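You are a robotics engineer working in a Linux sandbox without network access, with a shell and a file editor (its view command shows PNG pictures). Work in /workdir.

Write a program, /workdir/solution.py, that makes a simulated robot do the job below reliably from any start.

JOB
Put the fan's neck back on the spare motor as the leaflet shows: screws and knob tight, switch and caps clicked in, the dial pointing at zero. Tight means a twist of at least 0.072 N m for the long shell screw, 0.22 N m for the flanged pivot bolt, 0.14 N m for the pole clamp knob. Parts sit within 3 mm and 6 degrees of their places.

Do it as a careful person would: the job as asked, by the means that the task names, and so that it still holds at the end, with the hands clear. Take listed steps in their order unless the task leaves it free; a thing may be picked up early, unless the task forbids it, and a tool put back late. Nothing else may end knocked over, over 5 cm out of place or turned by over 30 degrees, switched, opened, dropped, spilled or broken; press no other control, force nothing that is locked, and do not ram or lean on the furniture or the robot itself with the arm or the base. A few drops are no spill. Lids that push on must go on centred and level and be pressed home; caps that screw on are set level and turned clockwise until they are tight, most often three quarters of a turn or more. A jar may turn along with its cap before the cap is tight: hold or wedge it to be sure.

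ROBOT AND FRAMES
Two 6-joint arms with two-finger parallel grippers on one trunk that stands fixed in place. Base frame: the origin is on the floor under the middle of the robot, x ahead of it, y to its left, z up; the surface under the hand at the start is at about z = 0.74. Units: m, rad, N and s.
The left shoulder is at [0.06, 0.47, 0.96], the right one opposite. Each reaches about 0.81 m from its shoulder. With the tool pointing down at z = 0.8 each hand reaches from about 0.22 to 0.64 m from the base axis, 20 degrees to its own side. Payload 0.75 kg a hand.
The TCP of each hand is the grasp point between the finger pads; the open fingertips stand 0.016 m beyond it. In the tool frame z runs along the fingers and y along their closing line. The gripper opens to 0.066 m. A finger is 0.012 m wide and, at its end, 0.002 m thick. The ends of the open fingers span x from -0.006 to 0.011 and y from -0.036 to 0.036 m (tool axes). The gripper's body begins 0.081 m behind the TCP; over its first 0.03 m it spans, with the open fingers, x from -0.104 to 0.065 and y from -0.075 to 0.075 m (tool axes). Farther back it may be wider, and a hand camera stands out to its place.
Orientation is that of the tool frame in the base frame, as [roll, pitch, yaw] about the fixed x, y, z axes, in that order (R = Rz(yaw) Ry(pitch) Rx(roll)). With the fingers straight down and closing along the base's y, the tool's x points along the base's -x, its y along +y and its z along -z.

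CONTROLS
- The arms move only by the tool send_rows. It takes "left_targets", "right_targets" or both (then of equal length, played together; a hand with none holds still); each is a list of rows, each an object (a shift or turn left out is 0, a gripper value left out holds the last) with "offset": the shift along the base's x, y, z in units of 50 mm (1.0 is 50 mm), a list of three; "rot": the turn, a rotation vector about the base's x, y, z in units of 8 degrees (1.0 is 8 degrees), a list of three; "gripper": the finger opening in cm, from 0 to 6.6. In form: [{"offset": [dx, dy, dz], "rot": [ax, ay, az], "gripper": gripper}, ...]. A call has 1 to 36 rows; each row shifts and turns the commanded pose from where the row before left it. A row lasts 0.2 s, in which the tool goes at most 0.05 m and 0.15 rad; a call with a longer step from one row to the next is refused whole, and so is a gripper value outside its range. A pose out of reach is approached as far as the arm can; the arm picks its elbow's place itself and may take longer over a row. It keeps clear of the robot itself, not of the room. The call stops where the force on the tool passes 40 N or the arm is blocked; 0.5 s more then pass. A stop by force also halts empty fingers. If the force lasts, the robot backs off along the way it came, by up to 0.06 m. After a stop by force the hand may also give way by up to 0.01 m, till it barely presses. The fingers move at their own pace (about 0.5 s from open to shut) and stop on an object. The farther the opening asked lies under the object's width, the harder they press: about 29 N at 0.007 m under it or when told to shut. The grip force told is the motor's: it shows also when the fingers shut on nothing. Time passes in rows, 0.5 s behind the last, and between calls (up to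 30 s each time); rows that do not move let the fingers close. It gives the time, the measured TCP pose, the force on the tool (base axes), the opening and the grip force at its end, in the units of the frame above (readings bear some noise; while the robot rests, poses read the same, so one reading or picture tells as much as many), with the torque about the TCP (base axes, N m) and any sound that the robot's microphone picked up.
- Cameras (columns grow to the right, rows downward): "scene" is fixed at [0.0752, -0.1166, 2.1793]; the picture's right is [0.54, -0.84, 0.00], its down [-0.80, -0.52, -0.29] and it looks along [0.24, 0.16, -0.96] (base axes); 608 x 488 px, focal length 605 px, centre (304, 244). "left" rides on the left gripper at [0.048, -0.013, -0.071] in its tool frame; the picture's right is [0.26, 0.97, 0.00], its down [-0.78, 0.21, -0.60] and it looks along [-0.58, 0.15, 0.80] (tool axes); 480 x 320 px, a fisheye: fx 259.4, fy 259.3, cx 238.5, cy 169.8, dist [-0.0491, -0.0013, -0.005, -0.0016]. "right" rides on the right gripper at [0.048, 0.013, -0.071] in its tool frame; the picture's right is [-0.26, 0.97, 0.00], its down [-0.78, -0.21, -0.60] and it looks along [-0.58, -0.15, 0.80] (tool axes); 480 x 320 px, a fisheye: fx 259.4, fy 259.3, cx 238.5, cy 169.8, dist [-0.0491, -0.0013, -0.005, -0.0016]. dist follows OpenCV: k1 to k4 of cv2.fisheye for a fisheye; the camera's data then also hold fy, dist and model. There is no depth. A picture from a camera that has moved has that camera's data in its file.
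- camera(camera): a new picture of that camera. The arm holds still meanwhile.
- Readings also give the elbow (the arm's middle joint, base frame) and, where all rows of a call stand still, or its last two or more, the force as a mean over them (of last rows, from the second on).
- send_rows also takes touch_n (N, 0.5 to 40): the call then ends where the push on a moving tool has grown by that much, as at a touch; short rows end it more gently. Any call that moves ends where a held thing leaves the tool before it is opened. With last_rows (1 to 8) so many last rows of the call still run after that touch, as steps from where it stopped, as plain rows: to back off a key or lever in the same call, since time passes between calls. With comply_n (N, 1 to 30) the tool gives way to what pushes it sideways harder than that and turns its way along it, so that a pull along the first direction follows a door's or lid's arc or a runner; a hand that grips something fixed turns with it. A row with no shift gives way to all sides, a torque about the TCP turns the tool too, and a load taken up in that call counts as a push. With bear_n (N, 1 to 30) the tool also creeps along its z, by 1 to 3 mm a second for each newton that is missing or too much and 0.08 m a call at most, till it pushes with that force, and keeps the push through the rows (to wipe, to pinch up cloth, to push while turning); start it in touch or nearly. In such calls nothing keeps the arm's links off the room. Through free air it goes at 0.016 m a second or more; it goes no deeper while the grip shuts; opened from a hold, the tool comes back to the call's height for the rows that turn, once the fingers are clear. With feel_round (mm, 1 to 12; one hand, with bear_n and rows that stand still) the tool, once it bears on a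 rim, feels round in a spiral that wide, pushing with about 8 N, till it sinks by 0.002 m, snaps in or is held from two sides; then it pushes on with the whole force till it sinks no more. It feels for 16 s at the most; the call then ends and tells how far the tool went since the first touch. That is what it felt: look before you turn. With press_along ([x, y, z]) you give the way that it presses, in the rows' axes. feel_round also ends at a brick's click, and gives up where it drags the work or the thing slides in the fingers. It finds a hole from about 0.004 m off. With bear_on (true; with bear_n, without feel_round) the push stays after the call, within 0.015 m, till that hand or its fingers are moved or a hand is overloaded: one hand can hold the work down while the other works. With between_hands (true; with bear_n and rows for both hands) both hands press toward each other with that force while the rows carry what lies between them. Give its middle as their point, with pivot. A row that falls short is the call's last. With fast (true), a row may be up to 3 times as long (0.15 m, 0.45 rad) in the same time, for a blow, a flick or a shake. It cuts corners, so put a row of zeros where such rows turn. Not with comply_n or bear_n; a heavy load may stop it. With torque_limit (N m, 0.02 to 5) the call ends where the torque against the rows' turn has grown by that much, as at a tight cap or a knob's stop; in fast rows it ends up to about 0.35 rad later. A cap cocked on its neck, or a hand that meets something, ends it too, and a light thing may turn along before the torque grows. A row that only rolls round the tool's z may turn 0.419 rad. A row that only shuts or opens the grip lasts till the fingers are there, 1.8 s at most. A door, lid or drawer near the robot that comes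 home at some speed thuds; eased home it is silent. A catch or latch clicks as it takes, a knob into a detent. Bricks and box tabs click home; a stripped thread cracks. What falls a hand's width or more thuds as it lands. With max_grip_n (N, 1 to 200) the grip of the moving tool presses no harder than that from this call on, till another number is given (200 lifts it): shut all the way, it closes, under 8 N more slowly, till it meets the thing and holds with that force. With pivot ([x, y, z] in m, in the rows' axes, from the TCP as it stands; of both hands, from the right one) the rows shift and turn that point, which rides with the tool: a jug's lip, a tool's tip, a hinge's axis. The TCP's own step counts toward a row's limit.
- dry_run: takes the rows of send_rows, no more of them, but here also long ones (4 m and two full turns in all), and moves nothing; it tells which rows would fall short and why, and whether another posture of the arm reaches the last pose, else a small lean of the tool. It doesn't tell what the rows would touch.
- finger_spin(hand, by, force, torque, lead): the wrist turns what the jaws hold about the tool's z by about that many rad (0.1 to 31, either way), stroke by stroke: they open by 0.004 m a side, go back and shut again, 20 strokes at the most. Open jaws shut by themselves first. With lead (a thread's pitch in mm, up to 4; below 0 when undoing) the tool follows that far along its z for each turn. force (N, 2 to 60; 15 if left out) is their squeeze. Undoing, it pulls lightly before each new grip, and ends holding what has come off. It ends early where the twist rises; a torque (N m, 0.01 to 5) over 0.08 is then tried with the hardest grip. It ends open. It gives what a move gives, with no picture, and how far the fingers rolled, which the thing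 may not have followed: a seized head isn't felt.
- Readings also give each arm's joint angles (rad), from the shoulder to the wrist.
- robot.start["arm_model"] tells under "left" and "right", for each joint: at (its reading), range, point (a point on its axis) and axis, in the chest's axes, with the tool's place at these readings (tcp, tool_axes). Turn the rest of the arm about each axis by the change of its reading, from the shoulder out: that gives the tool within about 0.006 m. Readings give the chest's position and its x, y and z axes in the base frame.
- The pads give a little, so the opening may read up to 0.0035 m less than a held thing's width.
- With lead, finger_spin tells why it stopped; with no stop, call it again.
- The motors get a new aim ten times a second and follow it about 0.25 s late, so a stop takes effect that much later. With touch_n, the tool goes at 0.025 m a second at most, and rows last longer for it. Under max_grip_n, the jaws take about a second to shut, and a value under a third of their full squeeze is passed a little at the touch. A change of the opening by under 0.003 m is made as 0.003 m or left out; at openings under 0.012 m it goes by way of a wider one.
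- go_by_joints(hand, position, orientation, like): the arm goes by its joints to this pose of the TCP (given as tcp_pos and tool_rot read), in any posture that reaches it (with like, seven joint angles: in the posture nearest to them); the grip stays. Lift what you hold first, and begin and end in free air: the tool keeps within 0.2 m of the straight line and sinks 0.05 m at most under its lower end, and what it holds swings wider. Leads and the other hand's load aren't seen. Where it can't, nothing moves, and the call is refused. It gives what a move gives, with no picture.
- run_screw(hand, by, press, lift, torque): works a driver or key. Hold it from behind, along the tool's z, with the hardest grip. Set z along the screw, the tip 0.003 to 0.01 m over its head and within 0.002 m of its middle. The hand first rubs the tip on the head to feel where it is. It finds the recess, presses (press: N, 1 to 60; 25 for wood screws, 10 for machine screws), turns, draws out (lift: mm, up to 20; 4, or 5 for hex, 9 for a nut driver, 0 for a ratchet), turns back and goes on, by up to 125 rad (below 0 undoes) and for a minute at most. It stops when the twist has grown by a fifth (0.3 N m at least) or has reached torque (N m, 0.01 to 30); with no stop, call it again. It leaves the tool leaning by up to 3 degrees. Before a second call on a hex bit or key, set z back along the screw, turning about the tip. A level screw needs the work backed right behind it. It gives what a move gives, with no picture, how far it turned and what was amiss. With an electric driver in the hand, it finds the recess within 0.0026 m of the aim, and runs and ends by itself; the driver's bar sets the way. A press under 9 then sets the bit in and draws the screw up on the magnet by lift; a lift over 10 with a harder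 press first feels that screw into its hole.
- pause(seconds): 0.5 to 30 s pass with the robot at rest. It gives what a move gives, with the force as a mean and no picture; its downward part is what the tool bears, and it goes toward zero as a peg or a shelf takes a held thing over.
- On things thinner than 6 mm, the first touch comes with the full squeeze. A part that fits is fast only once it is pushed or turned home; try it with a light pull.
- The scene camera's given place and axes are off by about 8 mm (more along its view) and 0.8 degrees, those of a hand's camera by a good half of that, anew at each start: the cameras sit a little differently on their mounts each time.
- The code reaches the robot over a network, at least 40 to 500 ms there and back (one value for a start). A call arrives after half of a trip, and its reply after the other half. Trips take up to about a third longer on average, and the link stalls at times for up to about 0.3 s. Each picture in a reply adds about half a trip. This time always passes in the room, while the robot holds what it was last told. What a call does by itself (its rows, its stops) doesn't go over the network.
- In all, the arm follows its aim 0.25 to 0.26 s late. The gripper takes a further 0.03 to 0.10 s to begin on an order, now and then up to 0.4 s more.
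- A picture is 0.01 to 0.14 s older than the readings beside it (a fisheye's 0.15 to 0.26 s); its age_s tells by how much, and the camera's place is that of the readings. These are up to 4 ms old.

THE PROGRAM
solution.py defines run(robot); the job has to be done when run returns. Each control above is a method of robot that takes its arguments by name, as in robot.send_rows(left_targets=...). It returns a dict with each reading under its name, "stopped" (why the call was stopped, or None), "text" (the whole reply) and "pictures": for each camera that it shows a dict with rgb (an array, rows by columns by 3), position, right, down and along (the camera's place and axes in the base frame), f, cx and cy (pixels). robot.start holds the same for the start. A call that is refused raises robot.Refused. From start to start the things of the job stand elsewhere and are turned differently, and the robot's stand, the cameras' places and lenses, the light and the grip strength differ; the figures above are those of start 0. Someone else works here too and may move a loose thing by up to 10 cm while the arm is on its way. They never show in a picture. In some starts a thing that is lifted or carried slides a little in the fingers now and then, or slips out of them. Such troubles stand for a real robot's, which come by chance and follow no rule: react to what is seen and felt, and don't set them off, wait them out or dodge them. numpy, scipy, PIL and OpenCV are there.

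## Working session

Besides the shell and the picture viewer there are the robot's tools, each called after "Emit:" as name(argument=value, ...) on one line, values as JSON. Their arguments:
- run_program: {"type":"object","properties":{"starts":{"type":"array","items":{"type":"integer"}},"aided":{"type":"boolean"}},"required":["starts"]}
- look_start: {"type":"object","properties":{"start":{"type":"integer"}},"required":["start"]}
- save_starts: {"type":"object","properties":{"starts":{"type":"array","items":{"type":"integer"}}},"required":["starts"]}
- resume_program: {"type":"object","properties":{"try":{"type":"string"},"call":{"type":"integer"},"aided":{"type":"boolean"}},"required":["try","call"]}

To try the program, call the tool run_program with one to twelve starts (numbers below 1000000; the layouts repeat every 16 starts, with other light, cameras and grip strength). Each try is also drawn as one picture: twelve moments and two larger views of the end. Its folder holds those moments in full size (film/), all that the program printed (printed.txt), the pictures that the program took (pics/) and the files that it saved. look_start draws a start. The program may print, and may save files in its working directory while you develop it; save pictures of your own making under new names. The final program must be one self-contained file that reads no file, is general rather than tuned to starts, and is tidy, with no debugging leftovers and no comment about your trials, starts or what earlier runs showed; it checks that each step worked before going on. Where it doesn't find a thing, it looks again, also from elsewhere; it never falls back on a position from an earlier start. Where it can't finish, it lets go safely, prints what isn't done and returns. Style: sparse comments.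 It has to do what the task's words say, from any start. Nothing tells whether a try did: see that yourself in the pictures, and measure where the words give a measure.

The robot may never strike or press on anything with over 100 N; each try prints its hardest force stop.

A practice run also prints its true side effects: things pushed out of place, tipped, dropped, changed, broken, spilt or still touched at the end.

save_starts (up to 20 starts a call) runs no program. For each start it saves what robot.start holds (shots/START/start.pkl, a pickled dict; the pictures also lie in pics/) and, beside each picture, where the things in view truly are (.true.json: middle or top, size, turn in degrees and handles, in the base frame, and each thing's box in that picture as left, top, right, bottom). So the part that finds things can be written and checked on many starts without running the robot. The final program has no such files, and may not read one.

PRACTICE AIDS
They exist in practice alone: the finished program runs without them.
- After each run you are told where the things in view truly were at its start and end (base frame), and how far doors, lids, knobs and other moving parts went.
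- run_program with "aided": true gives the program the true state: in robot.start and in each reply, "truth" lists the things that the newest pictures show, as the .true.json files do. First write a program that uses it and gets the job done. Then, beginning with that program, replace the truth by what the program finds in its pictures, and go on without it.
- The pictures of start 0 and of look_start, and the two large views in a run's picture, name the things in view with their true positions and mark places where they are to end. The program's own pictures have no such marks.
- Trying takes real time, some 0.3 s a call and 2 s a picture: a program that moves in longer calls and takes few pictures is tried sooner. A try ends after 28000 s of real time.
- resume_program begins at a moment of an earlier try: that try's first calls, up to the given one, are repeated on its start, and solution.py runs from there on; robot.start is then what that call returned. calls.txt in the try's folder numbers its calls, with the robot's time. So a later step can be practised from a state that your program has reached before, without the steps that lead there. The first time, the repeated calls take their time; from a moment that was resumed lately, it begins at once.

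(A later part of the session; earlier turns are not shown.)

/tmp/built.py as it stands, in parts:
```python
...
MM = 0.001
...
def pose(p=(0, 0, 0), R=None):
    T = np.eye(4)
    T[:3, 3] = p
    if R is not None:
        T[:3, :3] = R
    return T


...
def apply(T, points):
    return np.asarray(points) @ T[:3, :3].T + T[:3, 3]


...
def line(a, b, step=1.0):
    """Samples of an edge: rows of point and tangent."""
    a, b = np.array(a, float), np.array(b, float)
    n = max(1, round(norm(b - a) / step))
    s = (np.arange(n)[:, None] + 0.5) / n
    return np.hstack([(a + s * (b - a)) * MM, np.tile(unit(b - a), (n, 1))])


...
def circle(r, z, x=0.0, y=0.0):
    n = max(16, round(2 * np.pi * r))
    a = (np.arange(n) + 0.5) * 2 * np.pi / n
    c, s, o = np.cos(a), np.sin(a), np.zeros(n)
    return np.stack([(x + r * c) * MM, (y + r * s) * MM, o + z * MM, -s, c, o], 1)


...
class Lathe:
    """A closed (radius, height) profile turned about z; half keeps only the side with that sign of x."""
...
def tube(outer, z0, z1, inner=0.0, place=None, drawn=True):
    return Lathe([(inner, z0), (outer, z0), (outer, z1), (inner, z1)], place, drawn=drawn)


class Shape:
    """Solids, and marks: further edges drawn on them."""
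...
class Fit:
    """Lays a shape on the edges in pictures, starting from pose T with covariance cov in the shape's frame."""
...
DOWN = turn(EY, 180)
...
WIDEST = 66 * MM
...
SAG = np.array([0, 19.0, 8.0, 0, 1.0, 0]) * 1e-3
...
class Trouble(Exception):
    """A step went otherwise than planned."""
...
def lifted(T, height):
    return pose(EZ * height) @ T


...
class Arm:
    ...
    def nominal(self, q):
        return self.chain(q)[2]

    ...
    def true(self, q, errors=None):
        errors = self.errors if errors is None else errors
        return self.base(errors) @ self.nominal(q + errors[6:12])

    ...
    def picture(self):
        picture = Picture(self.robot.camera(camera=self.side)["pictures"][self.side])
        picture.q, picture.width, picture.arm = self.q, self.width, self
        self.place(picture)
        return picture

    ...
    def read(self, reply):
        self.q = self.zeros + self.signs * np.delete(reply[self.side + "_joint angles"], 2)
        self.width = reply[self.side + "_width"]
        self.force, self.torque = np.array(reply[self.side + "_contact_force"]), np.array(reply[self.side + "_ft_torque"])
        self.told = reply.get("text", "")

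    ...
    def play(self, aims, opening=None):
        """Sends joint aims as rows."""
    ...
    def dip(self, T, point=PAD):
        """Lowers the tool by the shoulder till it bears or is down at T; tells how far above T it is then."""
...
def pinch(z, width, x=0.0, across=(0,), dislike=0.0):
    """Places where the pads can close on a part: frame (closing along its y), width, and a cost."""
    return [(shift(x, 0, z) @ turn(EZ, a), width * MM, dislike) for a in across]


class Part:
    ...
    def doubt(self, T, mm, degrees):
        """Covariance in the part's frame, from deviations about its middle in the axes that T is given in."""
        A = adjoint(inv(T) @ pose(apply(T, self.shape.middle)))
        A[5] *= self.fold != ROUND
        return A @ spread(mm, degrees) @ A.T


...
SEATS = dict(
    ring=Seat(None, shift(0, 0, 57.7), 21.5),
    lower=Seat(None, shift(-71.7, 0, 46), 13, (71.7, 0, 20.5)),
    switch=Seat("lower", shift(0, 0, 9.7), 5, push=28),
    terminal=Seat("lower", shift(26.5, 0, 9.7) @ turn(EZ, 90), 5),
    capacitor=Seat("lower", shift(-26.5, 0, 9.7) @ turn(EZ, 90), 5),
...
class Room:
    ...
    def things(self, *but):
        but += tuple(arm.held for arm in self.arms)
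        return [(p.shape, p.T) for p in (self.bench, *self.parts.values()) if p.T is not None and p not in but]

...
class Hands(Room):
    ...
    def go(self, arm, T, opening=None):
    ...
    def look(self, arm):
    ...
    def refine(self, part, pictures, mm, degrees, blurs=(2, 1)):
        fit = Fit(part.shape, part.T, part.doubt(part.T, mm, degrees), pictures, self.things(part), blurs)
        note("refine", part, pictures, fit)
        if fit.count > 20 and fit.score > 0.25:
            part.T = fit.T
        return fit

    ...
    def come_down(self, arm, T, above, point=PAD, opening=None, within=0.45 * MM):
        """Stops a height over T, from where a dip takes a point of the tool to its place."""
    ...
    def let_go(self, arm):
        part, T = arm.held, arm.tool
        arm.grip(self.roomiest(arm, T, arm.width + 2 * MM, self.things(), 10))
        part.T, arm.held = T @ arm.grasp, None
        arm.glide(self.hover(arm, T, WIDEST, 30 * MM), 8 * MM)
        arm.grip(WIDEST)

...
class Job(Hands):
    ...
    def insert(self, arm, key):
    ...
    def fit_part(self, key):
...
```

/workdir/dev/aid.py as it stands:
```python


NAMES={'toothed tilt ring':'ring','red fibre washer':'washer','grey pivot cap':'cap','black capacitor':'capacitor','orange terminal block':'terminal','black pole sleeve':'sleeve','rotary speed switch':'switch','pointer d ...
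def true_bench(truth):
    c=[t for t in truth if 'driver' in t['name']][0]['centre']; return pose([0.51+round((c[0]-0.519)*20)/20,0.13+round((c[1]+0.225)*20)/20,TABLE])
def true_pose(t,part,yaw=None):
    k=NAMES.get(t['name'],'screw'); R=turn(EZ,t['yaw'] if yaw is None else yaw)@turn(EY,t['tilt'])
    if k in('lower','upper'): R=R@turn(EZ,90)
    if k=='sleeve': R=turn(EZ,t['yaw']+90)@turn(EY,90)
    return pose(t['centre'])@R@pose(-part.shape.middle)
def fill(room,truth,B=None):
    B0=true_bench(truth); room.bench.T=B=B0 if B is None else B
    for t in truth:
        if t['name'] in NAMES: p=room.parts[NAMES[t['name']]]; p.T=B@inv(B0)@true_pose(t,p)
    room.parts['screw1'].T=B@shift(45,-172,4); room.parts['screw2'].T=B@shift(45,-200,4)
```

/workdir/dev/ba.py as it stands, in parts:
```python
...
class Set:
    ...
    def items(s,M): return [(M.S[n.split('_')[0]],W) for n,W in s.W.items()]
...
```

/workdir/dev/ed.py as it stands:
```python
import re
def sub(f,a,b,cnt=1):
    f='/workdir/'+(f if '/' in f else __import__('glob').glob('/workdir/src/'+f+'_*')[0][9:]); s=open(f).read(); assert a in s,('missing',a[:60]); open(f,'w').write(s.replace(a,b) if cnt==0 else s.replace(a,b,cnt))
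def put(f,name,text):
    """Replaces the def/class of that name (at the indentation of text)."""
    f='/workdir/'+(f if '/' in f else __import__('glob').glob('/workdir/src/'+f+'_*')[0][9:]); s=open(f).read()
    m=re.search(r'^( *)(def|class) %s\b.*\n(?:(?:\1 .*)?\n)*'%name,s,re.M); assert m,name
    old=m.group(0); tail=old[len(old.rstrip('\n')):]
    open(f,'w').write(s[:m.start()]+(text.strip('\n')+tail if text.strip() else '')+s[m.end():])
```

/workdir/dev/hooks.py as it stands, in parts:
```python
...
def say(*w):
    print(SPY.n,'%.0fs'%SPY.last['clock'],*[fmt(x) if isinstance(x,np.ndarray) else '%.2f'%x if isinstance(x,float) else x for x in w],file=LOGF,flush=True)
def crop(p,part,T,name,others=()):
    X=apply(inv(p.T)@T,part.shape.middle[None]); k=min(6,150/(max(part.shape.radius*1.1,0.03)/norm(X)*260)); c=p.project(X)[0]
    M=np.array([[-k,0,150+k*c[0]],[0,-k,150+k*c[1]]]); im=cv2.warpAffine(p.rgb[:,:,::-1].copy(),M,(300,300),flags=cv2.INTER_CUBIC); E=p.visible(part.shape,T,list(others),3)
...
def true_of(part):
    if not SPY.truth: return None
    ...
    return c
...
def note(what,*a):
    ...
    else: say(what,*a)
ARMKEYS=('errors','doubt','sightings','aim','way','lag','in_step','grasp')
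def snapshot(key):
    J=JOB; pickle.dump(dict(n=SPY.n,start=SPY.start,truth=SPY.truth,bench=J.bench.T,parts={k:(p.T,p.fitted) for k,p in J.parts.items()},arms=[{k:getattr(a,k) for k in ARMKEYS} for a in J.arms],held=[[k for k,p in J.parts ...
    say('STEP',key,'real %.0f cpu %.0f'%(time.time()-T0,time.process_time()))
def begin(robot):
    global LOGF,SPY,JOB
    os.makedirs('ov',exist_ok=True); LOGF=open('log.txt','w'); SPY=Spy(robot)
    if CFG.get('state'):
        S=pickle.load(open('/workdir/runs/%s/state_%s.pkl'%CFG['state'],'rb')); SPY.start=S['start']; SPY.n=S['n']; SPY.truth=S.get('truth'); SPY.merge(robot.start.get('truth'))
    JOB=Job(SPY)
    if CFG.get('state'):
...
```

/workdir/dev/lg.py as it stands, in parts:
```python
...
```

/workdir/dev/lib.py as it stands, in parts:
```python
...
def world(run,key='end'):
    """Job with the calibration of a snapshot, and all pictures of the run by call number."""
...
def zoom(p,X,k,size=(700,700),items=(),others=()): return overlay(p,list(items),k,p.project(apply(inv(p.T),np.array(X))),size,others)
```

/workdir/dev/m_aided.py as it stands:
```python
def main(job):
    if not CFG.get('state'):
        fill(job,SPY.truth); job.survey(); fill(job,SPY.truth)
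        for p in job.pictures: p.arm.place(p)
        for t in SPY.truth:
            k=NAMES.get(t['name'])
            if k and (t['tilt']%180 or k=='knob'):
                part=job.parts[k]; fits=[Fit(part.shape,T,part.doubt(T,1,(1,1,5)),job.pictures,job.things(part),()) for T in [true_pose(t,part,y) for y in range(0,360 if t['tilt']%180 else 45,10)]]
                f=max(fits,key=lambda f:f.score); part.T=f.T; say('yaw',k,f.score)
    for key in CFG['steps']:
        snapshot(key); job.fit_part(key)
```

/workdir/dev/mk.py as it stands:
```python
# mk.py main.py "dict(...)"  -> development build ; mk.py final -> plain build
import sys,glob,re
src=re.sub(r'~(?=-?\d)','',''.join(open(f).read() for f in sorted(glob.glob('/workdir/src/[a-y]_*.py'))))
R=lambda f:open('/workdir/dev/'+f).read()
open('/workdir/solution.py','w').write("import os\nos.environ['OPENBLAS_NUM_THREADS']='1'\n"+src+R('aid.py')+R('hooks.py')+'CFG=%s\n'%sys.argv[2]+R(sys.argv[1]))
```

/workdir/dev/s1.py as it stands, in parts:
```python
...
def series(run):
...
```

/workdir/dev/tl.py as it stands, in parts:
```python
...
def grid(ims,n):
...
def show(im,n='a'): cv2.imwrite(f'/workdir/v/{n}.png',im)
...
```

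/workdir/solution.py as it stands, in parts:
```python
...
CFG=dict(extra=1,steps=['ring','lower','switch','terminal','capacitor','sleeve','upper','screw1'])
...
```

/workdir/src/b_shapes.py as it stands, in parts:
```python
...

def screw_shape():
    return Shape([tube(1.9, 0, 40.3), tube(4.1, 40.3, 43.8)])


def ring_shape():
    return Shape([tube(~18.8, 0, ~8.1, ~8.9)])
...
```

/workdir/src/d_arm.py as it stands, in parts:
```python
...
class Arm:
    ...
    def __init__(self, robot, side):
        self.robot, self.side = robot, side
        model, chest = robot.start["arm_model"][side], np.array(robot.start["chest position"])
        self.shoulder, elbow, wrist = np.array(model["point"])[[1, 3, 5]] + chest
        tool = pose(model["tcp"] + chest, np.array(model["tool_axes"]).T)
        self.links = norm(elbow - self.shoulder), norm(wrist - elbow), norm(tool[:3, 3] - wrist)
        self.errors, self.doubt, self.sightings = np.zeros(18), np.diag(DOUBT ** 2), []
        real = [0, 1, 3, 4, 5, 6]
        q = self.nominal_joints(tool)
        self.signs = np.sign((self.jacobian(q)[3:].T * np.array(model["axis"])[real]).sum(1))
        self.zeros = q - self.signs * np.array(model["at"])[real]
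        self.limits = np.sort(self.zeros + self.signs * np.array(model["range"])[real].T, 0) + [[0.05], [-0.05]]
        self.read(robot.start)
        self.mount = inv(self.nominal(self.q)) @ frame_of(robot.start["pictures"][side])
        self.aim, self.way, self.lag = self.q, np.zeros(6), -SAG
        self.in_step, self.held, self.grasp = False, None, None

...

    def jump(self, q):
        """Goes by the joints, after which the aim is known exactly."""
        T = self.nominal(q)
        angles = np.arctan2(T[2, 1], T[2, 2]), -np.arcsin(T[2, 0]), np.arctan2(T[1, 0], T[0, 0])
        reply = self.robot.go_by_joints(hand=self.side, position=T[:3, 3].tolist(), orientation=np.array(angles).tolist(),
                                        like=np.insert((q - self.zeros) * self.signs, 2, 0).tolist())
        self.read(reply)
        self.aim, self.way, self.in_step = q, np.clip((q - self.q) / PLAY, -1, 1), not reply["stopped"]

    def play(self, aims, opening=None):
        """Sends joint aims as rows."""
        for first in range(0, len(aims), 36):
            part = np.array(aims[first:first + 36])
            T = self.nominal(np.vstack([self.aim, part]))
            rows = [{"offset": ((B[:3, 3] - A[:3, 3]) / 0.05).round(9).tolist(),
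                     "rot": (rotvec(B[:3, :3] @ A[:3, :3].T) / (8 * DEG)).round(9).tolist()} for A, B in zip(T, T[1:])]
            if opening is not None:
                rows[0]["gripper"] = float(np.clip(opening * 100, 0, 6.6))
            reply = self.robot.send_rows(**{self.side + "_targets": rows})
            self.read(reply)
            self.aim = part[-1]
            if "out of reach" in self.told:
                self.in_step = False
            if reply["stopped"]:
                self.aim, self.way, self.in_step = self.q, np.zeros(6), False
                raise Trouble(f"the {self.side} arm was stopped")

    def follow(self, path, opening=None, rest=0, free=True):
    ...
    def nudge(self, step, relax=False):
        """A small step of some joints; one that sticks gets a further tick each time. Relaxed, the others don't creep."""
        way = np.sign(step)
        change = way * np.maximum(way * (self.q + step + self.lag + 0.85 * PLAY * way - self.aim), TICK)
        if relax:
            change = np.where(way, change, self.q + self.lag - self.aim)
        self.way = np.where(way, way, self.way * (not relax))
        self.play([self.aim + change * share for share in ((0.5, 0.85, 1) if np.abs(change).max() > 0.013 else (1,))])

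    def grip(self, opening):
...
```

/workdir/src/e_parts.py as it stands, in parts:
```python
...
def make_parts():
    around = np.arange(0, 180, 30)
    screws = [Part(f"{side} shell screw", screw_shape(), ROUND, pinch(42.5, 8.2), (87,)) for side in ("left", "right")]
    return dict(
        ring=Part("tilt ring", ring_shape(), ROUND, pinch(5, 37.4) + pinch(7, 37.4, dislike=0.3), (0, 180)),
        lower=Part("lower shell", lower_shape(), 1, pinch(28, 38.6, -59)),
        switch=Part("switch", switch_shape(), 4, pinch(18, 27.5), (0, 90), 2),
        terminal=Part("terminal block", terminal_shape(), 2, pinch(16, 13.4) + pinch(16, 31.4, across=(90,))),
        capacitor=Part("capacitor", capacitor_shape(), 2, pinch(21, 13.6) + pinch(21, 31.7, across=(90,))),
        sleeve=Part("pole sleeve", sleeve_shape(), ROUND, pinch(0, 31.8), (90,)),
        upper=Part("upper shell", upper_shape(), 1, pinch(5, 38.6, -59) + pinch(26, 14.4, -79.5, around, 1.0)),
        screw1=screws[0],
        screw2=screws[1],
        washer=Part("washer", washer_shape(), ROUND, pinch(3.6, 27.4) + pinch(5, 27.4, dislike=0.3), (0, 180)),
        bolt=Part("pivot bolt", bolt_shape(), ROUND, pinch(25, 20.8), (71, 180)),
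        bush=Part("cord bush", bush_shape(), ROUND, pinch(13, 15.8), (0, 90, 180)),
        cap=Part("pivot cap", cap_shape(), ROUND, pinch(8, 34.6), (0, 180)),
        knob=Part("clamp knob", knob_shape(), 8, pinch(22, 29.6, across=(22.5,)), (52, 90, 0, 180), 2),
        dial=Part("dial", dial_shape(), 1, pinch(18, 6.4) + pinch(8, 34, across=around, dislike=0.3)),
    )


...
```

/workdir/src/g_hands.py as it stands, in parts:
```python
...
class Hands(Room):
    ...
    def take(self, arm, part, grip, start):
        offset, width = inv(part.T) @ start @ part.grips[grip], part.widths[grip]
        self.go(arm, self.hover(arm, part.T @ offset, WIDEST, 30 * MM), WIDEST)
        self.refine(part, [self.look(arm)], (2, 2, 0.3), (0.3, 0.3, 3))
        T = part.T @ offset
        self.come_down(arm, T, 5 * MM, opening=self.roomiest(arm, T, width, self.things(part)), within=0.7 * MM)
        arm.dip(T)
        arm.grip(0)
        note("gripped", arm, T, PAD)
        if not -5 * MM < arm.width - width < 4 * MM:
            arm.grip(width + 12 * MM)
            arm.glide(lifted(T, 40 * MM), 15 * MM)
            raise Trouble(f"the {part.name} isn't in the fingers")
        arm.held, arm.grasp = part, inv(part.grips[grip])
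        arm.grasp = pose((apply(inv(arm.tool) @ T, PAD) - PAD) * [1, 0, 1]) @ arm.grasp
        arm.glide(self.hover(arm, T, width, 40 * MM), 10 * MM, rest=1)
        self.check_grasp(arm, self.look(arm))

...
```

```bash
cd /workdir/dev && export OMP_NUM_THREADS=1 OPENBLAS_NUM_THREADS=1; cat > s6.py <<'E'
from s1 import *
ims=[]
for run in sys.argv[1:]:
  S=[d for d in series(run) if d['side']=='left']; im=np.full((600,1000,3),255,np.uint8); k=990/S[-1]['n']
  for j in range(6):
    y0=50+100*j; cv2.line(im,(0,y0),(1000,y0),(200,200,200)); cv2.putText(im,str(j),(2,y0-30),0,0.5,(0,0,0))
    for d in S: cv2.circle(im,(int(d['n']*k),int(y0-2000*((d['a1']-d['q1'])[j]+SAG[j]))),2,(0,0,255) if d['rows']>8 else (255,0,0),-1)
  for n in range(0,S[-1]['n'],50): cv2.putText(im,str(n),(int(n*k),595),0,0.4,(0,0,0))
  ims.append(im)
show(np.vstack(ims))
E
python s6.py 010_start17
```

```text
(no output)
```

View /workdir/v/a.png

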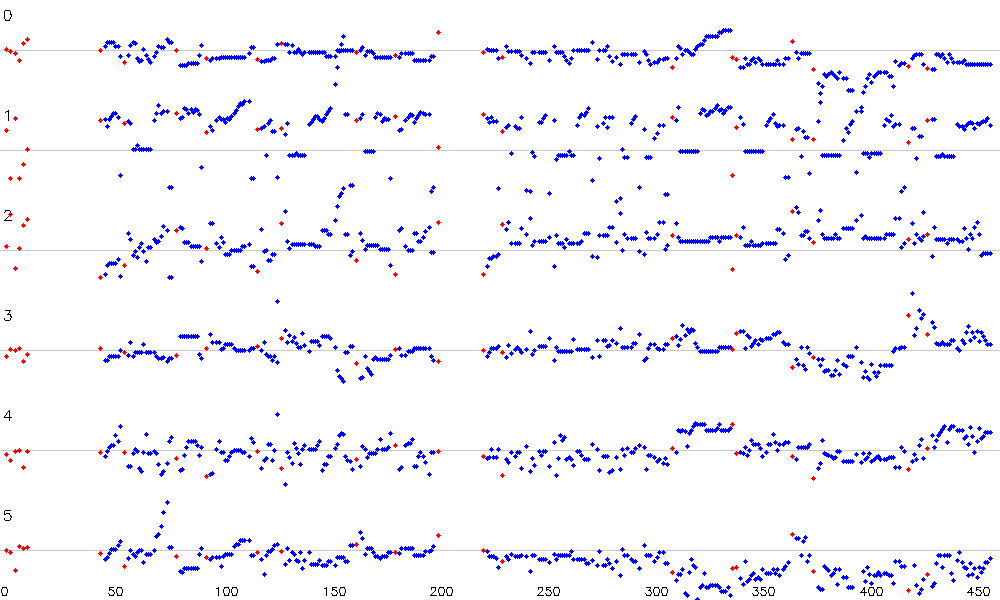

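```bash
cd /workdir/dev && export OMP_NUM_THREADS=1 OPENBLAS_NUM_THREADS=1; python - <<'E'
from ed import *
put('d','jump','''
    def jump(self, q):
        """Goes by the joints, after which the aim is known exactly, whereas rows let it drift."""
        T = self.nominal(q)
        angles = np.arctan2(T[2, 1], T[2, 2]), -np.arcsin(T[2, 0]), np.arctan2(T[1, 0], T[0, 0])
        like = np.insert((q - self.zeros) * self.signs, 2, 0)
        self.moved(q, self.robot.go_by_joints(hand=self.side, position=T[:3, 3].tolist(), orientation=np.array(angles).tolist(),
                                              like=like.tolist()))

    def moved(self, aim, reply):
        self.read(reply)
        self.aim = aim
        if reply["stopped"]:
            self.aim, self.way = self.q, np.zeros(6)
            raise Trouble(f"the {self.side} arm was stopped")
''')
sub('d','''            reply = self.robot.send_rows(**{self.side + "_targets": rows})
            self.read(reply)
            self.aim = part[-1]
            if "out of reach" in self.told:
                self.in_step = False
            if reply["stopped"]:
                self.aim, self.way, self.in_step = self.q, np.zeros(6), False
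                raise Trouble(f"the {self.side} arm was stopped")
''','''            self.moved(part[-1], self.robot.send_rows(**{self.side + "_targets": rows}))
''')
sub('d','''        self.play([self.aim + change * share for share in ((0.5, 0.85, 1) if np.abs(change).max() > 0.013 else (1,))])
''','''        try:
            self.jump(self.aim + change)
        except self.robot.Refused as e:
            note("refused", e)
            self.play([self.aim + change])
''')
sub('d','self.in_step, self.held, self.grasp = False, None, None','self.held, self.grasp = None, None')
sub('dev/hooks.py',"'in_step',","")
sub('e','pinch(5, 38.6, -59) + pinch(26, 14.4, -79.5, around, 1.0)','pinch(25, 14.4, -79.5, (90,))')
sub('g','''        self.refine(part, [self.look(arm)], (2, 2, 0.3), (0.3, 0.3, 3))
''','''        if self.refine(part, [self.look(arm)], (2, 2, 0.3), (0.3, 0.3, 3)).score < 0.22:
            raise Trouble(f"the {part.name} isn't where it was")
''')
sub('dev/m_aided.py','''        snapshot(key); job.fit_part(key)''','''        snapshot(key)
        for i in range(3):
            try: job.fit_part(key); break
            except Trouble as e:
                say('TROUBLE',e)
                if 'where it was' not in str(e): raise
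                part=job.parts[key]; t=true_of(part)[0]; p=job.arms[0].picture(),job.arms[1].picture()
                part.T=max((Fit(part.shape,T,part.doubt(T,1,(1,1,5)),p,job.things(part),()) for T in [true_pose(t,part,t['yaw']+y) for y in range(0,360 if t['tilt']%180 else 1,10)]),key=lambda f:f.score).T
    if CFG.get('then'): snapshot('then'); exec(CFG['then'],globals(),dict(job=job))''')
E
python mk.py m_aided.py "dict(extra=1,steps=['ring','lower','switch','terminal','capacitor','sleeve','upper','screw1'])"
```

```text
(no output)
```

Emit:
run_program(starts=[1,17], aided=true)

```text
start 1: the program ran to its end; ended at 418 s after 326 calls; force stops 1, the hardest at 40 N; side effects: neck long screw1 is still touched; picture: runs/011_start1/film.png
truly, at the start (base frame, m): toothed tilt ring middle [0.448, -0.105, 0.744], turned -165.0 degrees; lower neck shell middle [0.401, 0.296, 0.757], turned -85.0 degrees; black capacitor middle [0.558, 0.041, 0.755], turned 132.0 degrees; orange terminal block middle [0.471, 0.212, 0.752], turned 23.0 degrees; black pole sleeve middle [0.307, 0.102, 0.756], turned -17.0 degrees; upper neck shell middle [0.347, 0.461, 0.758], turned 145.0 degrees; red fibre washer middle [0.292, -0.098, 0.742], turned -89.0 degrees; rotary speed switch middle [0.479, -0.04, 0.771], turned -48.0 degrees; long shell screw middle [0.555, -0.042, 0.766], turned -90.0 degrees; long shell screw middle [0.555, -0.07, 0.766], turned -90.0 degrees; flanged pivot bolt middle [0.35, -0.188, 0.747], turned -29.0 degrees; grey pivot cap middle [0.451, -0.181, 0.747], turned 91.0 degrees; pointer dial middle [0.366, -0.121, 0.751], turned -176.0 degrees; rubber cord bush middle [0.457, 0.024, 0.749], turned -122.0 degrees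; pole clamp knob middle [0.592, -0.212, 0.753], turned -6.0 degrees; yellow cross screwdriver middle [0.519, -0.225, 0.848], turned 83.0 degrees
truly, at the end (base frame, m): toothed tilt ring middle [0.51, 0.129, 0.802], turned -88.0 degrees; lower neck shell middle [0.43, 0.129, 0.803], turned -89.0 degrees; black pole sleeve middle [0.363, 0.129, 0.815], turned -89.0 degrees; upper neck shell middle [0.41, 0.129, 0.834], turned -89.0 degrees; red fibre washer middle [0.292, -0.098, 0.742], turned -89.0 degrees; long shell screw middle [0.554, -0.041, 0.766], turned -91.0 degrees; long shell screw middle [0.555, -0.07, 0.766], turned -90.0 degrees; flanged pivot bolt middle [0.35, -0.188, 0.747], turned -29.0 degrees; grey pivot cap middle [0.451, -0.181, 0.747], turned 91.0 degrees; pointer dial middle [0.366, -0.121, 0.751], turned -176.0 degrees; rubber cord bush middle [0.457, 0.024, 0.749], turned -122.0 degrees; pole clamp knob middle [0.592, -0.212, 0.753], turned -6.0 degrees; yellow cross screwdriver middle [0.519, -0.225, 0.848], turned 83.0 degrees; new propeller middle [0.368, -0.616, 0.757], turned -40.0 degrees; black guard pin middle [0.391, -0.81, 0.876], turned -90.0 degrees
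^^^^^^^^^^^^^^^^^^^^^^^^^^^^^^^^^^^^^^^^^^^^^^^^^^^^^^^^^^^
  File "solution.py", line 785, in moved
    raise Trouble(f"the {self.side} arm was stopped")
<run_path>.Trouble: the left arm was stopped

start 17: the program ran to its end; ended at 622 s after 483 calls; force stops 0; side effects: neck long screw1 is still touched; picture: runs/011_start17/film.png
truly, at the start (base frame, m): toothed tilt ring middle [0.448, -0.105, 0.744], turned -165.0 degrees; lower neck shell middle [0.401, 0.296, 0.757], turned -85.0 degrees; black capacitor middle [0.558, 0.041, 0.755], turned 132.0 degrees; orange terminal block middle [0.471, 0.212, 0.752], turned 23.0 degrees; black pole sleeve middle [0.307, 0.102, 0.756], turned -17.0 degrees; upper neck shell middle [0.347, 0.461, 0.758], turned 145.0 degrees; red fibre washer middle [0.292, -0.098, 0.742], turned -89.0 degrees; rotary speed switch middle [0.479, -0.04, 0.771], turned -48.0 degrees; long shell screw middle [0.555, -0.07, 0.766], turned -90.0 degrees; flanged pivot bolt middle [0.35, -0.188, 0.747], turned -29.0 degrees; grey pivot cap middle [0.451, -0.181, 0.747], turned 92.0 degrees; pointer dial middle [0.366, -0.121, 0.751], turned -176.0 degrees; rubber cord bush middle [0.457, 0.025, 0.749], turned -122.0 degrees; pole clamp knob middle [0.592, -0.212, 0.753], turned -6.0 degrees; yellow cross screwdriver middle [0.519, -0.225, 0.848], turned 83.0 degrees; leaflet middle [0.663, 0.468, 0.873], turned -89.0 degrees
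truly, at the end (base frame, m): lower neck shell middle [0.429, 0.132, 0.804], turned -91.0 degrees; upper neck shell middle [0.409, 0.134, 0.835], turned -91.0 degrees; red fibre washer middle [0.292, -0.098, 0.742], turned -89.0 degrees; rotary speed switch middle [0.438, 0.132, 0.828], turned -1.0 degrees; long shell screw middle [0.439, 0.167, 0.832], turned -18.0 degrees; flanged pivot bolt middle [0.35, -0.188, 0.747], turned -29.0 degrees; grey pivot cap middle [0.451, -0.181, 0.747], turned 92.0 degrees; pointer dial middle [0.389, -0.066, 0.751], turned -178.0 degrees; pole clamp knob middle [0.592, -0.212, 0.753], turned -6.0 degrees; new propeller middle [0.368, -0.616, 0.757], turned -40.0 degrees; yellow cross screwdriver middle [0.519, -0.225, 0.848], turned 83.0 degrees; black guard pin middle [0.392, -0.81, 0.876], turned -90.0 degrees; leaflet middle [0.663, 0.468, 0.873], turned -89.0 degrees
```

```bash
cd /workdir/dev && for s in 1 17; do python lg.py 011_start$s 0 upper 'route|grasp|refine|held|finger|calib|yaw|gripped' | sed 's/ rot .*//' | cut -c1-120 | tr '\n' '|'; echo; python lg.py 011_start$s upper end 'route'; done
```

```text
23 STEP ring real 38 cpu 6|29 settled 0.3,0.1,4.0|37 settled 0.2,-0.5,2.7|51 settled -0.5,-0.0,2.0|61 settled -0.5,0.0,1.5|[5] s 1.1,0.7,15.1 Fz4; s 0.3,-0.1,8.8 Fz4; s 1.0,-0.2,6.2 Fz10; 67 inserted 0.5,-0.1,4.7|72 STEP lower real 81 cpu 8|76 settled 0.4,-0.3,6.2|95 settled 0.3,-0.2,4.5|[5] s 0.2,-0.2,4.1 Fz5; s 0.9,-0.9,2.2 Fz7; s 1.3,-1.2,2.6 Fz9; 101 inserted 0.5,-0.4,1.1|106 STEP switch real 111 cpu 9|112 settled -0.6,0.2,2.3|123 settled -0.1,-0.5,4.4|[6] s 0.2,-0.3,3.3 Fz6; s 0.2,-0.3,3.3 Fz8; s 0.4,-0.2,3.4 Fz9; 130 inserted 0.8,-0.8,1.9|135 TEXT heard: snap|[3] p 86.8 Fz22; p 86.8 Fz24; p 86.9 Fz29; 138 inserted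 0.3,-1.2,0.1|142 STEP terminal real 146 cpu 10|155 settled 0.0,0.1,5.8|169 settled 0.3,-0.2,1.2|[9] s -0.3,0.3,0.7 Fz5; s -0.3,0.3,0.7 Fz7; s -0.3,0.3,0.7 Fz11; 179 inserted 0.7,0.2,-0.8|184 STEP capacitor real 185 cpu 11|191 settled -0.0,0.2,1.2|198 settled 2.3,0.0,4.4|210 settled 0.0,0.0,4.5|221 settled -0.1,-0.4,4.2|[13] s 0.4,-0.4,2.7 Fz4; s 0.4,-0.4,2.7 Fz7; s 0.2,-0.1,1.7 Fz8; 235 inserted -0.6,0.7,0.2|240 STEP sleeve real 237 cpu 12|248 settled 0.3,-0.6,7.4|267 settled 0.2,0.3,5.8|[7] s 0.0,0.4,4.2 Fz5; s 0.3,-0.1,1.3 Fz4; s 0.2,-0.2,0.2 Fz4; 275 inserted -0.1,0.8,5.2|280 STEP upper real 268 cpu 14|
280 refine pole sleeve n 282 score 0.54 moved -1.2,0.2,2.7 -0.0,-0.0,0.2 est-true -0.4,-0.5,3.4 tilt 90/29 yaw -158/-89.0
280 STEP upper real 268 cpu 14
282 refine upper shell n 471 score 0.52 moved 0.7,0.7,0.0 -0.0,-0.1,-0.3 est-true 0.7,0.7,0.0 tilt 0/0 yaw -125/145.0
284 settled 0.6,-0.4,5.4 rot 0.2,-1.0,0.1 F 2.8,-0.4,5.3 w 30.0 z 43.2
289 gripped -0.1,2.1,-0.0 rot 0.1,-0.1,0.7 F 0.1,0.0,5.6 w 13.2 z 37.8
291 grasp upper shell n 380 score 0.51 moved -0.5,0.5,0.5 0.0,0.3,-0.3 est-true 0.7,0.1,-0.5 tilt 0/0 yaw -126/144.0
293 grasp upper shell n 363 score 0.64 moved -0.2,-0.2,-0.1 0.6,-0.1,-0.1 est-true -0.2,-0.0,-0.7 tilt 1/1 yaw 1/-89.0
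293 refine lower shell n 311 score 0.66 moved -0.2,0.5,-0.0 0.1,-0.2,0.0 est-true 0.8,0.3,-0.3 tilt 0/0 yaw 1/-89.0
295 settled -0.0,-0.0,0.3 rot -0.5,-0.1,-0.0 F 0.7,-1.7,4.6 w 13.2 z 126.8
296 held est-true -0.5,-0.9,0.4 tilt 0/1 yaw 0/-89.0
[13] s 0.4,0.1,1.3 Fz5; s 0.4,0.2,1.3 Fz8; s 0.5,0.1,0.6 Fz8; 309 inserted -0.4,0.8,-0.9 rot 0.1,0.4,0.2 F -10.1,10.8,8.3 w 13.2 z 113.2
310 held est-true -0.8,-0.2,-0.6 tilt 0/0 yaw 1/-89.0
314 refine upper shell n 471 score 0.56 moved -0.1,0.7,0.3 0.4,-0.2,0.3 est-true -0.6,-0.2,0.4 tilt 1/0 yaw 1/-89.0
314 STEP screw1 real 306 cpu 14
316 refine left shell screw n 77 score 0.33 moved -0.6,1.2,-0.0 -0.1,0.0,0.0 est-true -0.6,1.2,-0.1 tilt 0/0 yaw -0/-90.0
322 settled 0.0,0.2,2.0 rot -0.6,0.0,-0.1 F 7.2,-9.8,-1.4 w 24.2 z 59.8
325 gripped 0.2,0.7,-1.6 rot -0.4,0.2,-0.1 F -6.8,7.3,6.1 w 7.8 z 56.3
326 TEXT stopped in row 6 (left hand): the force on the tool passed its limit at 40 N (the readings are from after the stop); the commanded pose is now the measured one
326 TROUBLE the left arm was stopped
326 Traceback (most recent call last):
  File "solution.py", line 1394, in run
    try: main(job)
         ~~~~^^^^^
  File "solution.py", line 1410, in main
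    try: job.fit_part(key); break
         ~~~~~~~~~~~~^^^^^
  File "solution.py", line 1305, in fit_part
    self.take(arm, part, grip, start)
    ~~~~~~~~~^^^^^^^^^^^^^^^^^^^^^^^^
  File "solution.py", line 1197, in take
    arm.glide(self.hover(arm, T, width, 40 * MM), 10 * MM, rest=1)
    ~~~~~~~~~^^^^^^^^^^^^^^^^^^^^^^^^^^^^^^^^^^^^^^^^^^^^^^^^^^^^^
  File "solution.py", line 841, in glide
    self.follow(list(path), **how)
    ~~~~~~~~~~~^^^^^^^^^^^^^^^^^^^
  File "solution.py", line 804, in follow
    self.play(aims + aims[-1:] * rest, opening)
    ~~~~~~~~~^^^^^^^^^^^^^^^^^^^^^^^^^^^^^^^^^^
  File "solution.py", line 796, in play
    self.moved(part[-1], self.robot.send_rows(**{self.side + "_targets": rows}))
    ~~~~~~~~~~^^^^^^^^^^^^^^^^^^^^^^^^^^^^^^^^^^^^^^^^^^^^^^^^^^^^^^^^^^^^^^^^^^
  File "solution.py", line 785, in moved
    raise Trouble(f"the {self.side} arm was stopped")
<run_path>.Trouble: the left arm was stopped

326 STEP end real 315 cpu 15

23 STEP ring real 39 cpu 5|27 settled 0.5,0.4,2.8|34 settled 0.2,0.0,3.8|48 settled 0.6,-0.4,4.2|65 settled 0.8,-0.2,5.7|[9] s 0.4,-0.3,15.1 Fz4; s 0.6,-0.5,11.1 Fz5; s 0.2,-0.8,9.6 Fz8; 75 inserted 0.4,-0.7,8.1|80 STEP lower real 96 cpu 8|85 settled -0.3,-0.5,6.1|99 settled -0.1,-0.7,1.7|[6] s -0.0,0.2,2.6 Fz5; s 0.0,-0.2,1.4 Fz6; s -0.1,-0.2,1.0 Fz9; 106 inserted 0.2,0.3,-0.5|111 STEP switch real 128 cpu 9|117 settled 0.2,0.2,4.1|136 settled -1.6,1.4,3.2|[15] s 0.9,-0.2,4.0 Fz6; s 0.9,-0.2,4.0 Fz8; s 0.7,0.1,3.0 Fz9; 152 inserted -0.4,1.1,1.5|155 TEXT heard: snap|[4] p 83.4 Fz24; p 83.4 Fz23; p 83.0 Fz30; 159 inserted -0.3,0.8,0.2|163 STEP terminal real 178 cpu 10|176 settled 0.3,0.5,6.4|194 settled 0.3,0.1,3.5|[10] s 0.4,-0.5,2.4 Fz4; s 0.0,-0.2,1.8 Fz8; s 0.0,-0.2,1.8 Fz9; 205 inserted 0.1,0.1,0.3|210 STEP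 capacitor real 223 cpu 10|219 settled 0.4,0.2,2.9|227 settled 1.1,0.6,3.3|242 settled 0.1,0.6,3.2|256 settled 0.1,0.4,4.1|[9] s 1.9,-1.4,3.1 Fz6; s 1.9,-1.4,3.1 Fz8; s 2.5,-1.9,3.6 Fz10; 266 inserted 2.5,-1.9,6.1|275 settled 0.3,0.0,5.1|[12] s 0.9,-0.9,1.3 Fz5; s 1.4,-1.4,1.8 Fz7; s 1.4,-1.4,1.8 Fz9; 288 inserted 0.7,-0.4,0.3|293 STEP sleeve real 299 cpu 12|306 settled 0.2,-1.1,9.6|329 settled 0.3,0.3,4.8|[9] s 0.7,-0.2,3.7 Fz4; s 0.6,0.1,1.9 Fz3; s -0.1,0.9,0.0 Fz2; 339 inserted 0.3,0.9,5.0|344 STEP upper real 340 cpu 13|
344 refine pole sleeve n 284 score 0.57 moved -1.7,0.5,2.5 -0.0,2.6,0.2 est-true -1.9,-0.5,2.9 tilt 93/29 yaw 178/-90.0
344 STEP upper real 340 cpu 13
346 refine upper shell n 536 score 0.54 moved 0.1,0.0,-0.0 -0.1,-0.1,-0.3 est-true 0.1,0.0,-0.0 tilt 0/0 yaw -125/145.0
356 settled 0.2,0.7,6.9 rot 0.6,-1.0,0.2 F 6.4,1.7,-5.4 w 30.0 z 44.7
361 gripped -3.0,0.7,-0.8 rot 0.5,1.1,0.3 F -1.2,-0.3,3.6 w 13.0 z 36.9
363 grasp upper shell n 500 score 0.51 moved 0.3,-0.0,-0.2 -0.4,-1.2,-0.4 est-true 0.2,0.1,-0.7 tilt 2/2 yaw -126/144.0
365 grasp upper shell n 504 score 0.61 moved -0.3,-0.2,-0.3 0.4,-0.3,-0.2 est-true -0.5,-0.1,-0.3 tilt 1/0 yaw 0/-89.0
365 refine lower shell n 399 score 0.61 moved -0.6,0.6,-0.0 0.2,-0.3,-0.3 est-true 0.4,0.4,-0.5 tilt 0/0 yaw 0/-90.0
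369 settled 0.4,-0.3,2.4 rot 0.3,-0.3,-0.3 F 0.3,-0.9,-2.9 w 13.0 z 127.9
370 held est-true -1.3,-0.5,0.1 tilt 1/1 yaw -0/-90.0
[11] s 0.5,-0.8,2.1 Fz5; s 0.5,-0.8,2.1 Fz8; s 0.5,-1.0,2.2 Fz8; 381 inserted 0.5,-1.0,0.7 rot 0.6,-0.2,-0.5 F -4.4,4.4,8.4 w 13.0 z 113.5
382 held est-true 0.4,-0.8,0.5 tilt 1/1 yaw -0/-90.0
386 refine upper shell n 558 score 0.43 moved 0.1,-0.2,-1.1 -1.8,0.8,0.2 est-true -0.9,-1.1,-1.2 tilt 2/0 yaw 0/-90.0
386 STEP screw1 real 385 cpu 14
388 refine left shell screw n 74 score 0.46 moved -0.4,1.5,-0.0 -0.0,0.0,0.0 est-true -0.4,1.5,-0.1 tilt 0/0 yaw -0/-90.0
390 settled -0.0,0.1,1.2 rot 0.1,0.0,0.0 F -13.3,15.7,5.3 w 24.4 z 59.0
392 gripped 0.7,-0.2,-0.2 rot -0.0,-0.1,0.2 F -11.6,15.2,4.5 w 7.8 z 57.6
394 grasp left shell screw n 107 score 0.35 moved 0.0,0.0,0.4 -1.5,-0.3,0.0 est-true -1.4,2.4,0.0 tilt 1/4 yaw -30/-91.0
396 grasp left shell screw n 107 score 0.38 moved -0.2,0.1,0.2 1.0,0.3,-0.0 est-true -1.7,-2.7,0.4 tilt 1/2 yaw 45/-17.0
396 refine upper shell n 212 score 0.35 moved 0.6,0.9,0.4 0.7,-0.2,-0.2 est-true -0.3,-0.2,-0.8 tilt 1/0 yaw 0/-90.0
400 settled 0.5,-0.1,4.5 rot -0.4,-0.1,0.0 F 3.4,-3.7,-3.1 w 7.8 z 161.7
401 held est-true -2.3,-2.2,0.3 tilt 1/2 yaw 45/-17.0
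[12] s 0.8,0.8,4.3 Fz7; s 0.8,0.8,4.3 Fz8; s 1.4,0.6,4.1 Fz8; 413 inserted 1.4,0.6,41.9 rot 0.4,0.0,-0.1 F -5.4,6.0,8.4 w 7.8 z 158.8
414 held est-true -2.0,-1.9,0.5 tilt 1/2 yaw 45/-18.0
416 grasp left shell screw n 107 score 0.40 moved -0.0,0.2,0.0 0.9,0.0,-0.0 est-true -2.2,-2.0,-0.5 tilt 0/2 yaw 45/-17.0
416 refine upper shell n 241 score 0.47 moved 0.2,0.1,0.1 -0.1,-0.3,0.2 est-true -0.2,-0.1,-0.7 tilt 1/0 yaw 0/-90.0
417 settled -0.3,0.0,4.5 rot -0.3,0.0,-0.1 F 11.0,-17.0,-3.7 w 7.8 z 161.9
418 held est-true -2.1,-1.9,0.5 tilt 1/2 yaw 45/-17.0
[7] s 0.5,-1.1,4.8 Fz6; s 0.5,-1.1,4.8 Fz6; s 0.7,-1.1,4.9 Fz9; 425 inserted 0.7,-1.1,42.7 rot -0.5,-0.2,-0.1 F -2.3,3.5,8.8 w 7.8 z 159.8
426 held est-true -1.7,-3.1,1.4 tilt 1/2 yaw 45/-17.0
428 grasp left shell screw n 106 score 0.41 moved -0.1,0.1,0.0 0.2,0.2,-0.0 est-true -2.1,-1.7,0.3 tilt 1/1 yaw 45/-17.0
428 refine upper shell n 265 score 0.46 moved -0.3,0.9,0.3 0.3,-0.1,0.3 est-true -0.4,0.8,-0.4 tilt 1/0 yaw 1/-90.0
433 settled 0.2,0.4,5.8 rot -0.7,-0.3,0.3 F -1.2,0.2,-0.8 w 7.8 z 163.7
434 held est-true -1.8,-1.5,0.3 tilt 1/2 yaw 46/-17.0
[7] s 1.4,-0.9,3.7 Fz7; s 1.4,-0.9,3.7 Fz7; s 1.5,-0.9,3.8 Fz8; 441 inserted 1.5,-0.9,41.6 rot -0.3,-0.1,0.0 F -1.9,0.4,8.2 w 7.8 z 159.2
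442 held est-true -1.1,-0.8,0.8 tilt 1/1 yaw 46/-17.0
444 grasp left shell screw n 106 score 0.33 moved 0.3,-0.0,-0.1 0.6,-3.1,0.0 est-true -1.4,-1.5,-0.2 tilt 3/0 yaw 46/-18.0
444 refine upper shell n 256 score 0.49 moved 0.1,0.0,0.0 0.0,0.1,0.0 est-true -0.4,-0.1,-0.4 tilt 1/0 yaw 1/-90.0
447 settled 0.2,-0.0,5.2 rot -0.8,-0.2,0.0 F -0.5,1.1,-3.0 w 7.8 z 163.4
448 held est-true 0.1,-1.6,1.7 tilt 1/3 yaw 46/-17.0
[11] s 0.9,0.3,4.5 Fz7; s 0.8,0.5,3.6 Fz8; s 1.1,0.7,3.8 Fz8; 459 inserted 1.1,0.7,41.6 rot -0.1,-0.1,0.1 F -4.4,5.9,8.2 w 7.8 z 159.5
460 held est-true -0.6,-1.1,0.8 tilt 1/3 yaw 46/-17.0
462 grasp left shell screw n 107 score 0.39 moved -0.6,0.2,0.3 3.6,1.2,-0.0 est-true -1.9,-0.9,0.4 tilt 3/3 yaw 46/-17.0
462 refine upper shell n 265 score 0.44 moved 0.1,-0.0,0.1 0.1,-0.0,-0.0 est-true -0.3,-0.2,-0.3 tilt 0/0 yaw 1/-90.0
464 settled 0.1,-0.1,3.4 rot -0.1,-0.1,0.1 F 4.6,-4.6,-3.3 w 7.8 z 161.6
465 held est-true -1.3,-1.8,1.1 tilt 1/5 yaw 46/-18.0
[17] s 0.3,-0.9,10.3 Fz4; s 0.1,-0.8,7.9 Fz3; s 0.4,-1.9,7.7 Fz10; 482 inserted -0.5,-0.5,6.2 rot 0.6,0.0,-0.1 F -2.3,2.0,9.6 w 7.8 z 124.1
483 held est-true -2.4,-1.8,0.6 tilt 0/2 yaw 46/-18.0
483 STEP end real 517 cpu 16
```

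```bash
cd /workdir/dev && export OMP_NUM_THREADS=1 OPENBLAS_NUM_THREADS=1; python s1.py 011_start1 322 326; python s1.py 011_start17 391 393; cat > q.py <<'E'
from lib import *
job,P=world('011_start17'); j0,_=world('011_start17','screw1'); s=job.parts['screw1']; a=job.arms[0]
ims=[zoom(P[388],apply(j0.parts['screw1'].T,[0,-.01,.035]),5,(500,500),[(s.shape,j0.parts[k].T) for k in('screw1','screw2')],[(job.bench.shape,job.bench.T)])]
for n in (394,396,401,483):
    T=a.true(P[n].q)@a.grasp; ims.append(zoom(P[n],apply(T,[0,0,.024]),6,(500,500)))
job,P=world('011_start1'); ims.append(zoom(P[316],apply(j0.parts['screw1'].T,[0,-.01,.035]),5,(500,500)))
show(grid(ims,3))
print([t for t in world('011_start17')[1][401].truth if 'shell' in t['name']])
E
python q.py
```

```text
325 1 da 0 0 0 0 0 0 | dq 1 1 -2 -11 4 12 | a-q 1 -6 -11 -1 -2 0 Fz 6
326 6 da -5 -104 -16 -62 89 76 | dq -3 -5 -14 -45 52 47 | a-q 0 -104 -13 -17 35 29 Fz 1
392 1 da 0 0 0 0 0 0 | dq 0 0 -2 2 4 0 | a-q -1 -9 -10 0 -6 2 Fz 4
393 6 da 2 -107 0 -68 77 78 | dq 0 -77 3 -72 73 82 | a-q 0 -39 -14 4 -2 -1 Fz -8
[{'name': 'lower neck shell', 'centre': [0.43, 0.129, 0.803], 'size': [0.096, 0.196, 0.034], 'yaw': -90.0, 'tilt': 0, 'foot_top_z': [0.786, 0.82]}, {'name': 'upper neck shell', 'centre': [0.41, 0.13, 0.834], 'size': [0.096, 0.156, 0.036], 'yaw': -90.0, 'tilt': 0, 'foot_top_z': [0.816, 0.853]}, {'name': 'long shell screw', 'centre': [0.442, 0.166, 0.87], 'size': [0.009, 0.009, 0.044], 'yaw': -17.0, 'tilt': 2, 'foot_top_z': [0.848, 0.892]}]
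```

View /workdir/v/a.png

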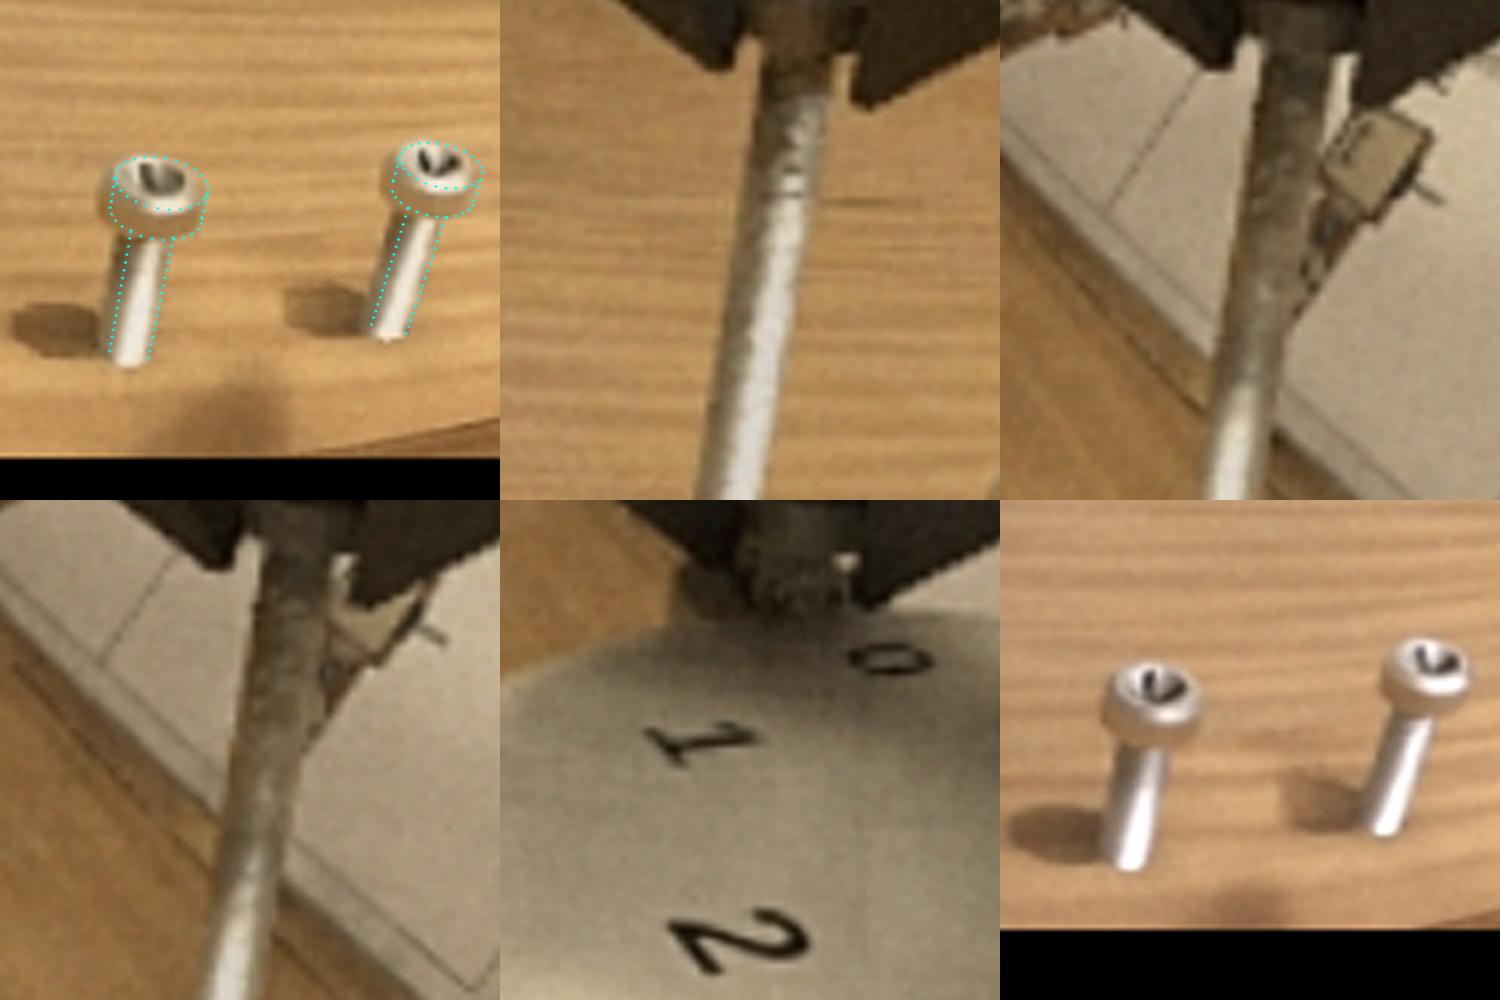

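```bash
cd /workdir/dev && export OMP_NUM_THREADS=1 OPENBLAS_NUM_THREADS=1; python - <<'E'
from ed import *
put('b','screw_shape','''
def screw_shape():
    neck, head = 40.0, ~4.4
    return Shape([tube(~2.4, 0, neck), Lathe([(0, neck), (head, neck), (head, 42.9), (3.5, 43.9), (0, 43.9)])])
''')
E
cat > m_x.py <<'E'
def tr(name):
    return [(t['centre'],t['yaw'],t['tilt'],{k:v for k,v in t.items() if k not in('centre','yaw','tilt','name','size','foot_top_z')}) for t in SPY.truth if name in t['name']]
def main(job):
    a=job.arms[0]; s=job.parts['screw1']; job.let_go(a); u=job.parts['upper']
    s.T=lifted(u.T@SEATS['screw1'].T,5*MM); pad=np.array([0,0,13.3*MM])
    T=pose(apply(s.T,[0,0,.042]))@DOWN@pose(-pad)
    job.go(a,lifted(T,30*MM),WIDEST); p=job.look(a); job.refine(u,[p],.5,.3); s.T=lifted(u.T@SEATS['screw1'].T,5*MM); job.refine(s,[p],(.3,.3,3),.3); say(tr('screw'))
    T=pose(apply(s.T,[0,0,.042]))@DOWN@pose(-pad)
    job.come_down(a,T,4*MM,pad,20*MM); a.dip(T,pad); snapshot('spin')
    for i in range(6):
        a.read(SPY.finger_spin(hand='left',by=6.3,force=25,torque=0.09,lead=1.0)); note('gripped',a,T,pad)
        p=a.picture(); crop(p,s,s.T,'spin'); say(tr('shell screw'),tr('upper'))
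E
python mk.py m_x.py "dict(extra=1,state=('011_start17','end'))"
```

```text
(no output)
```

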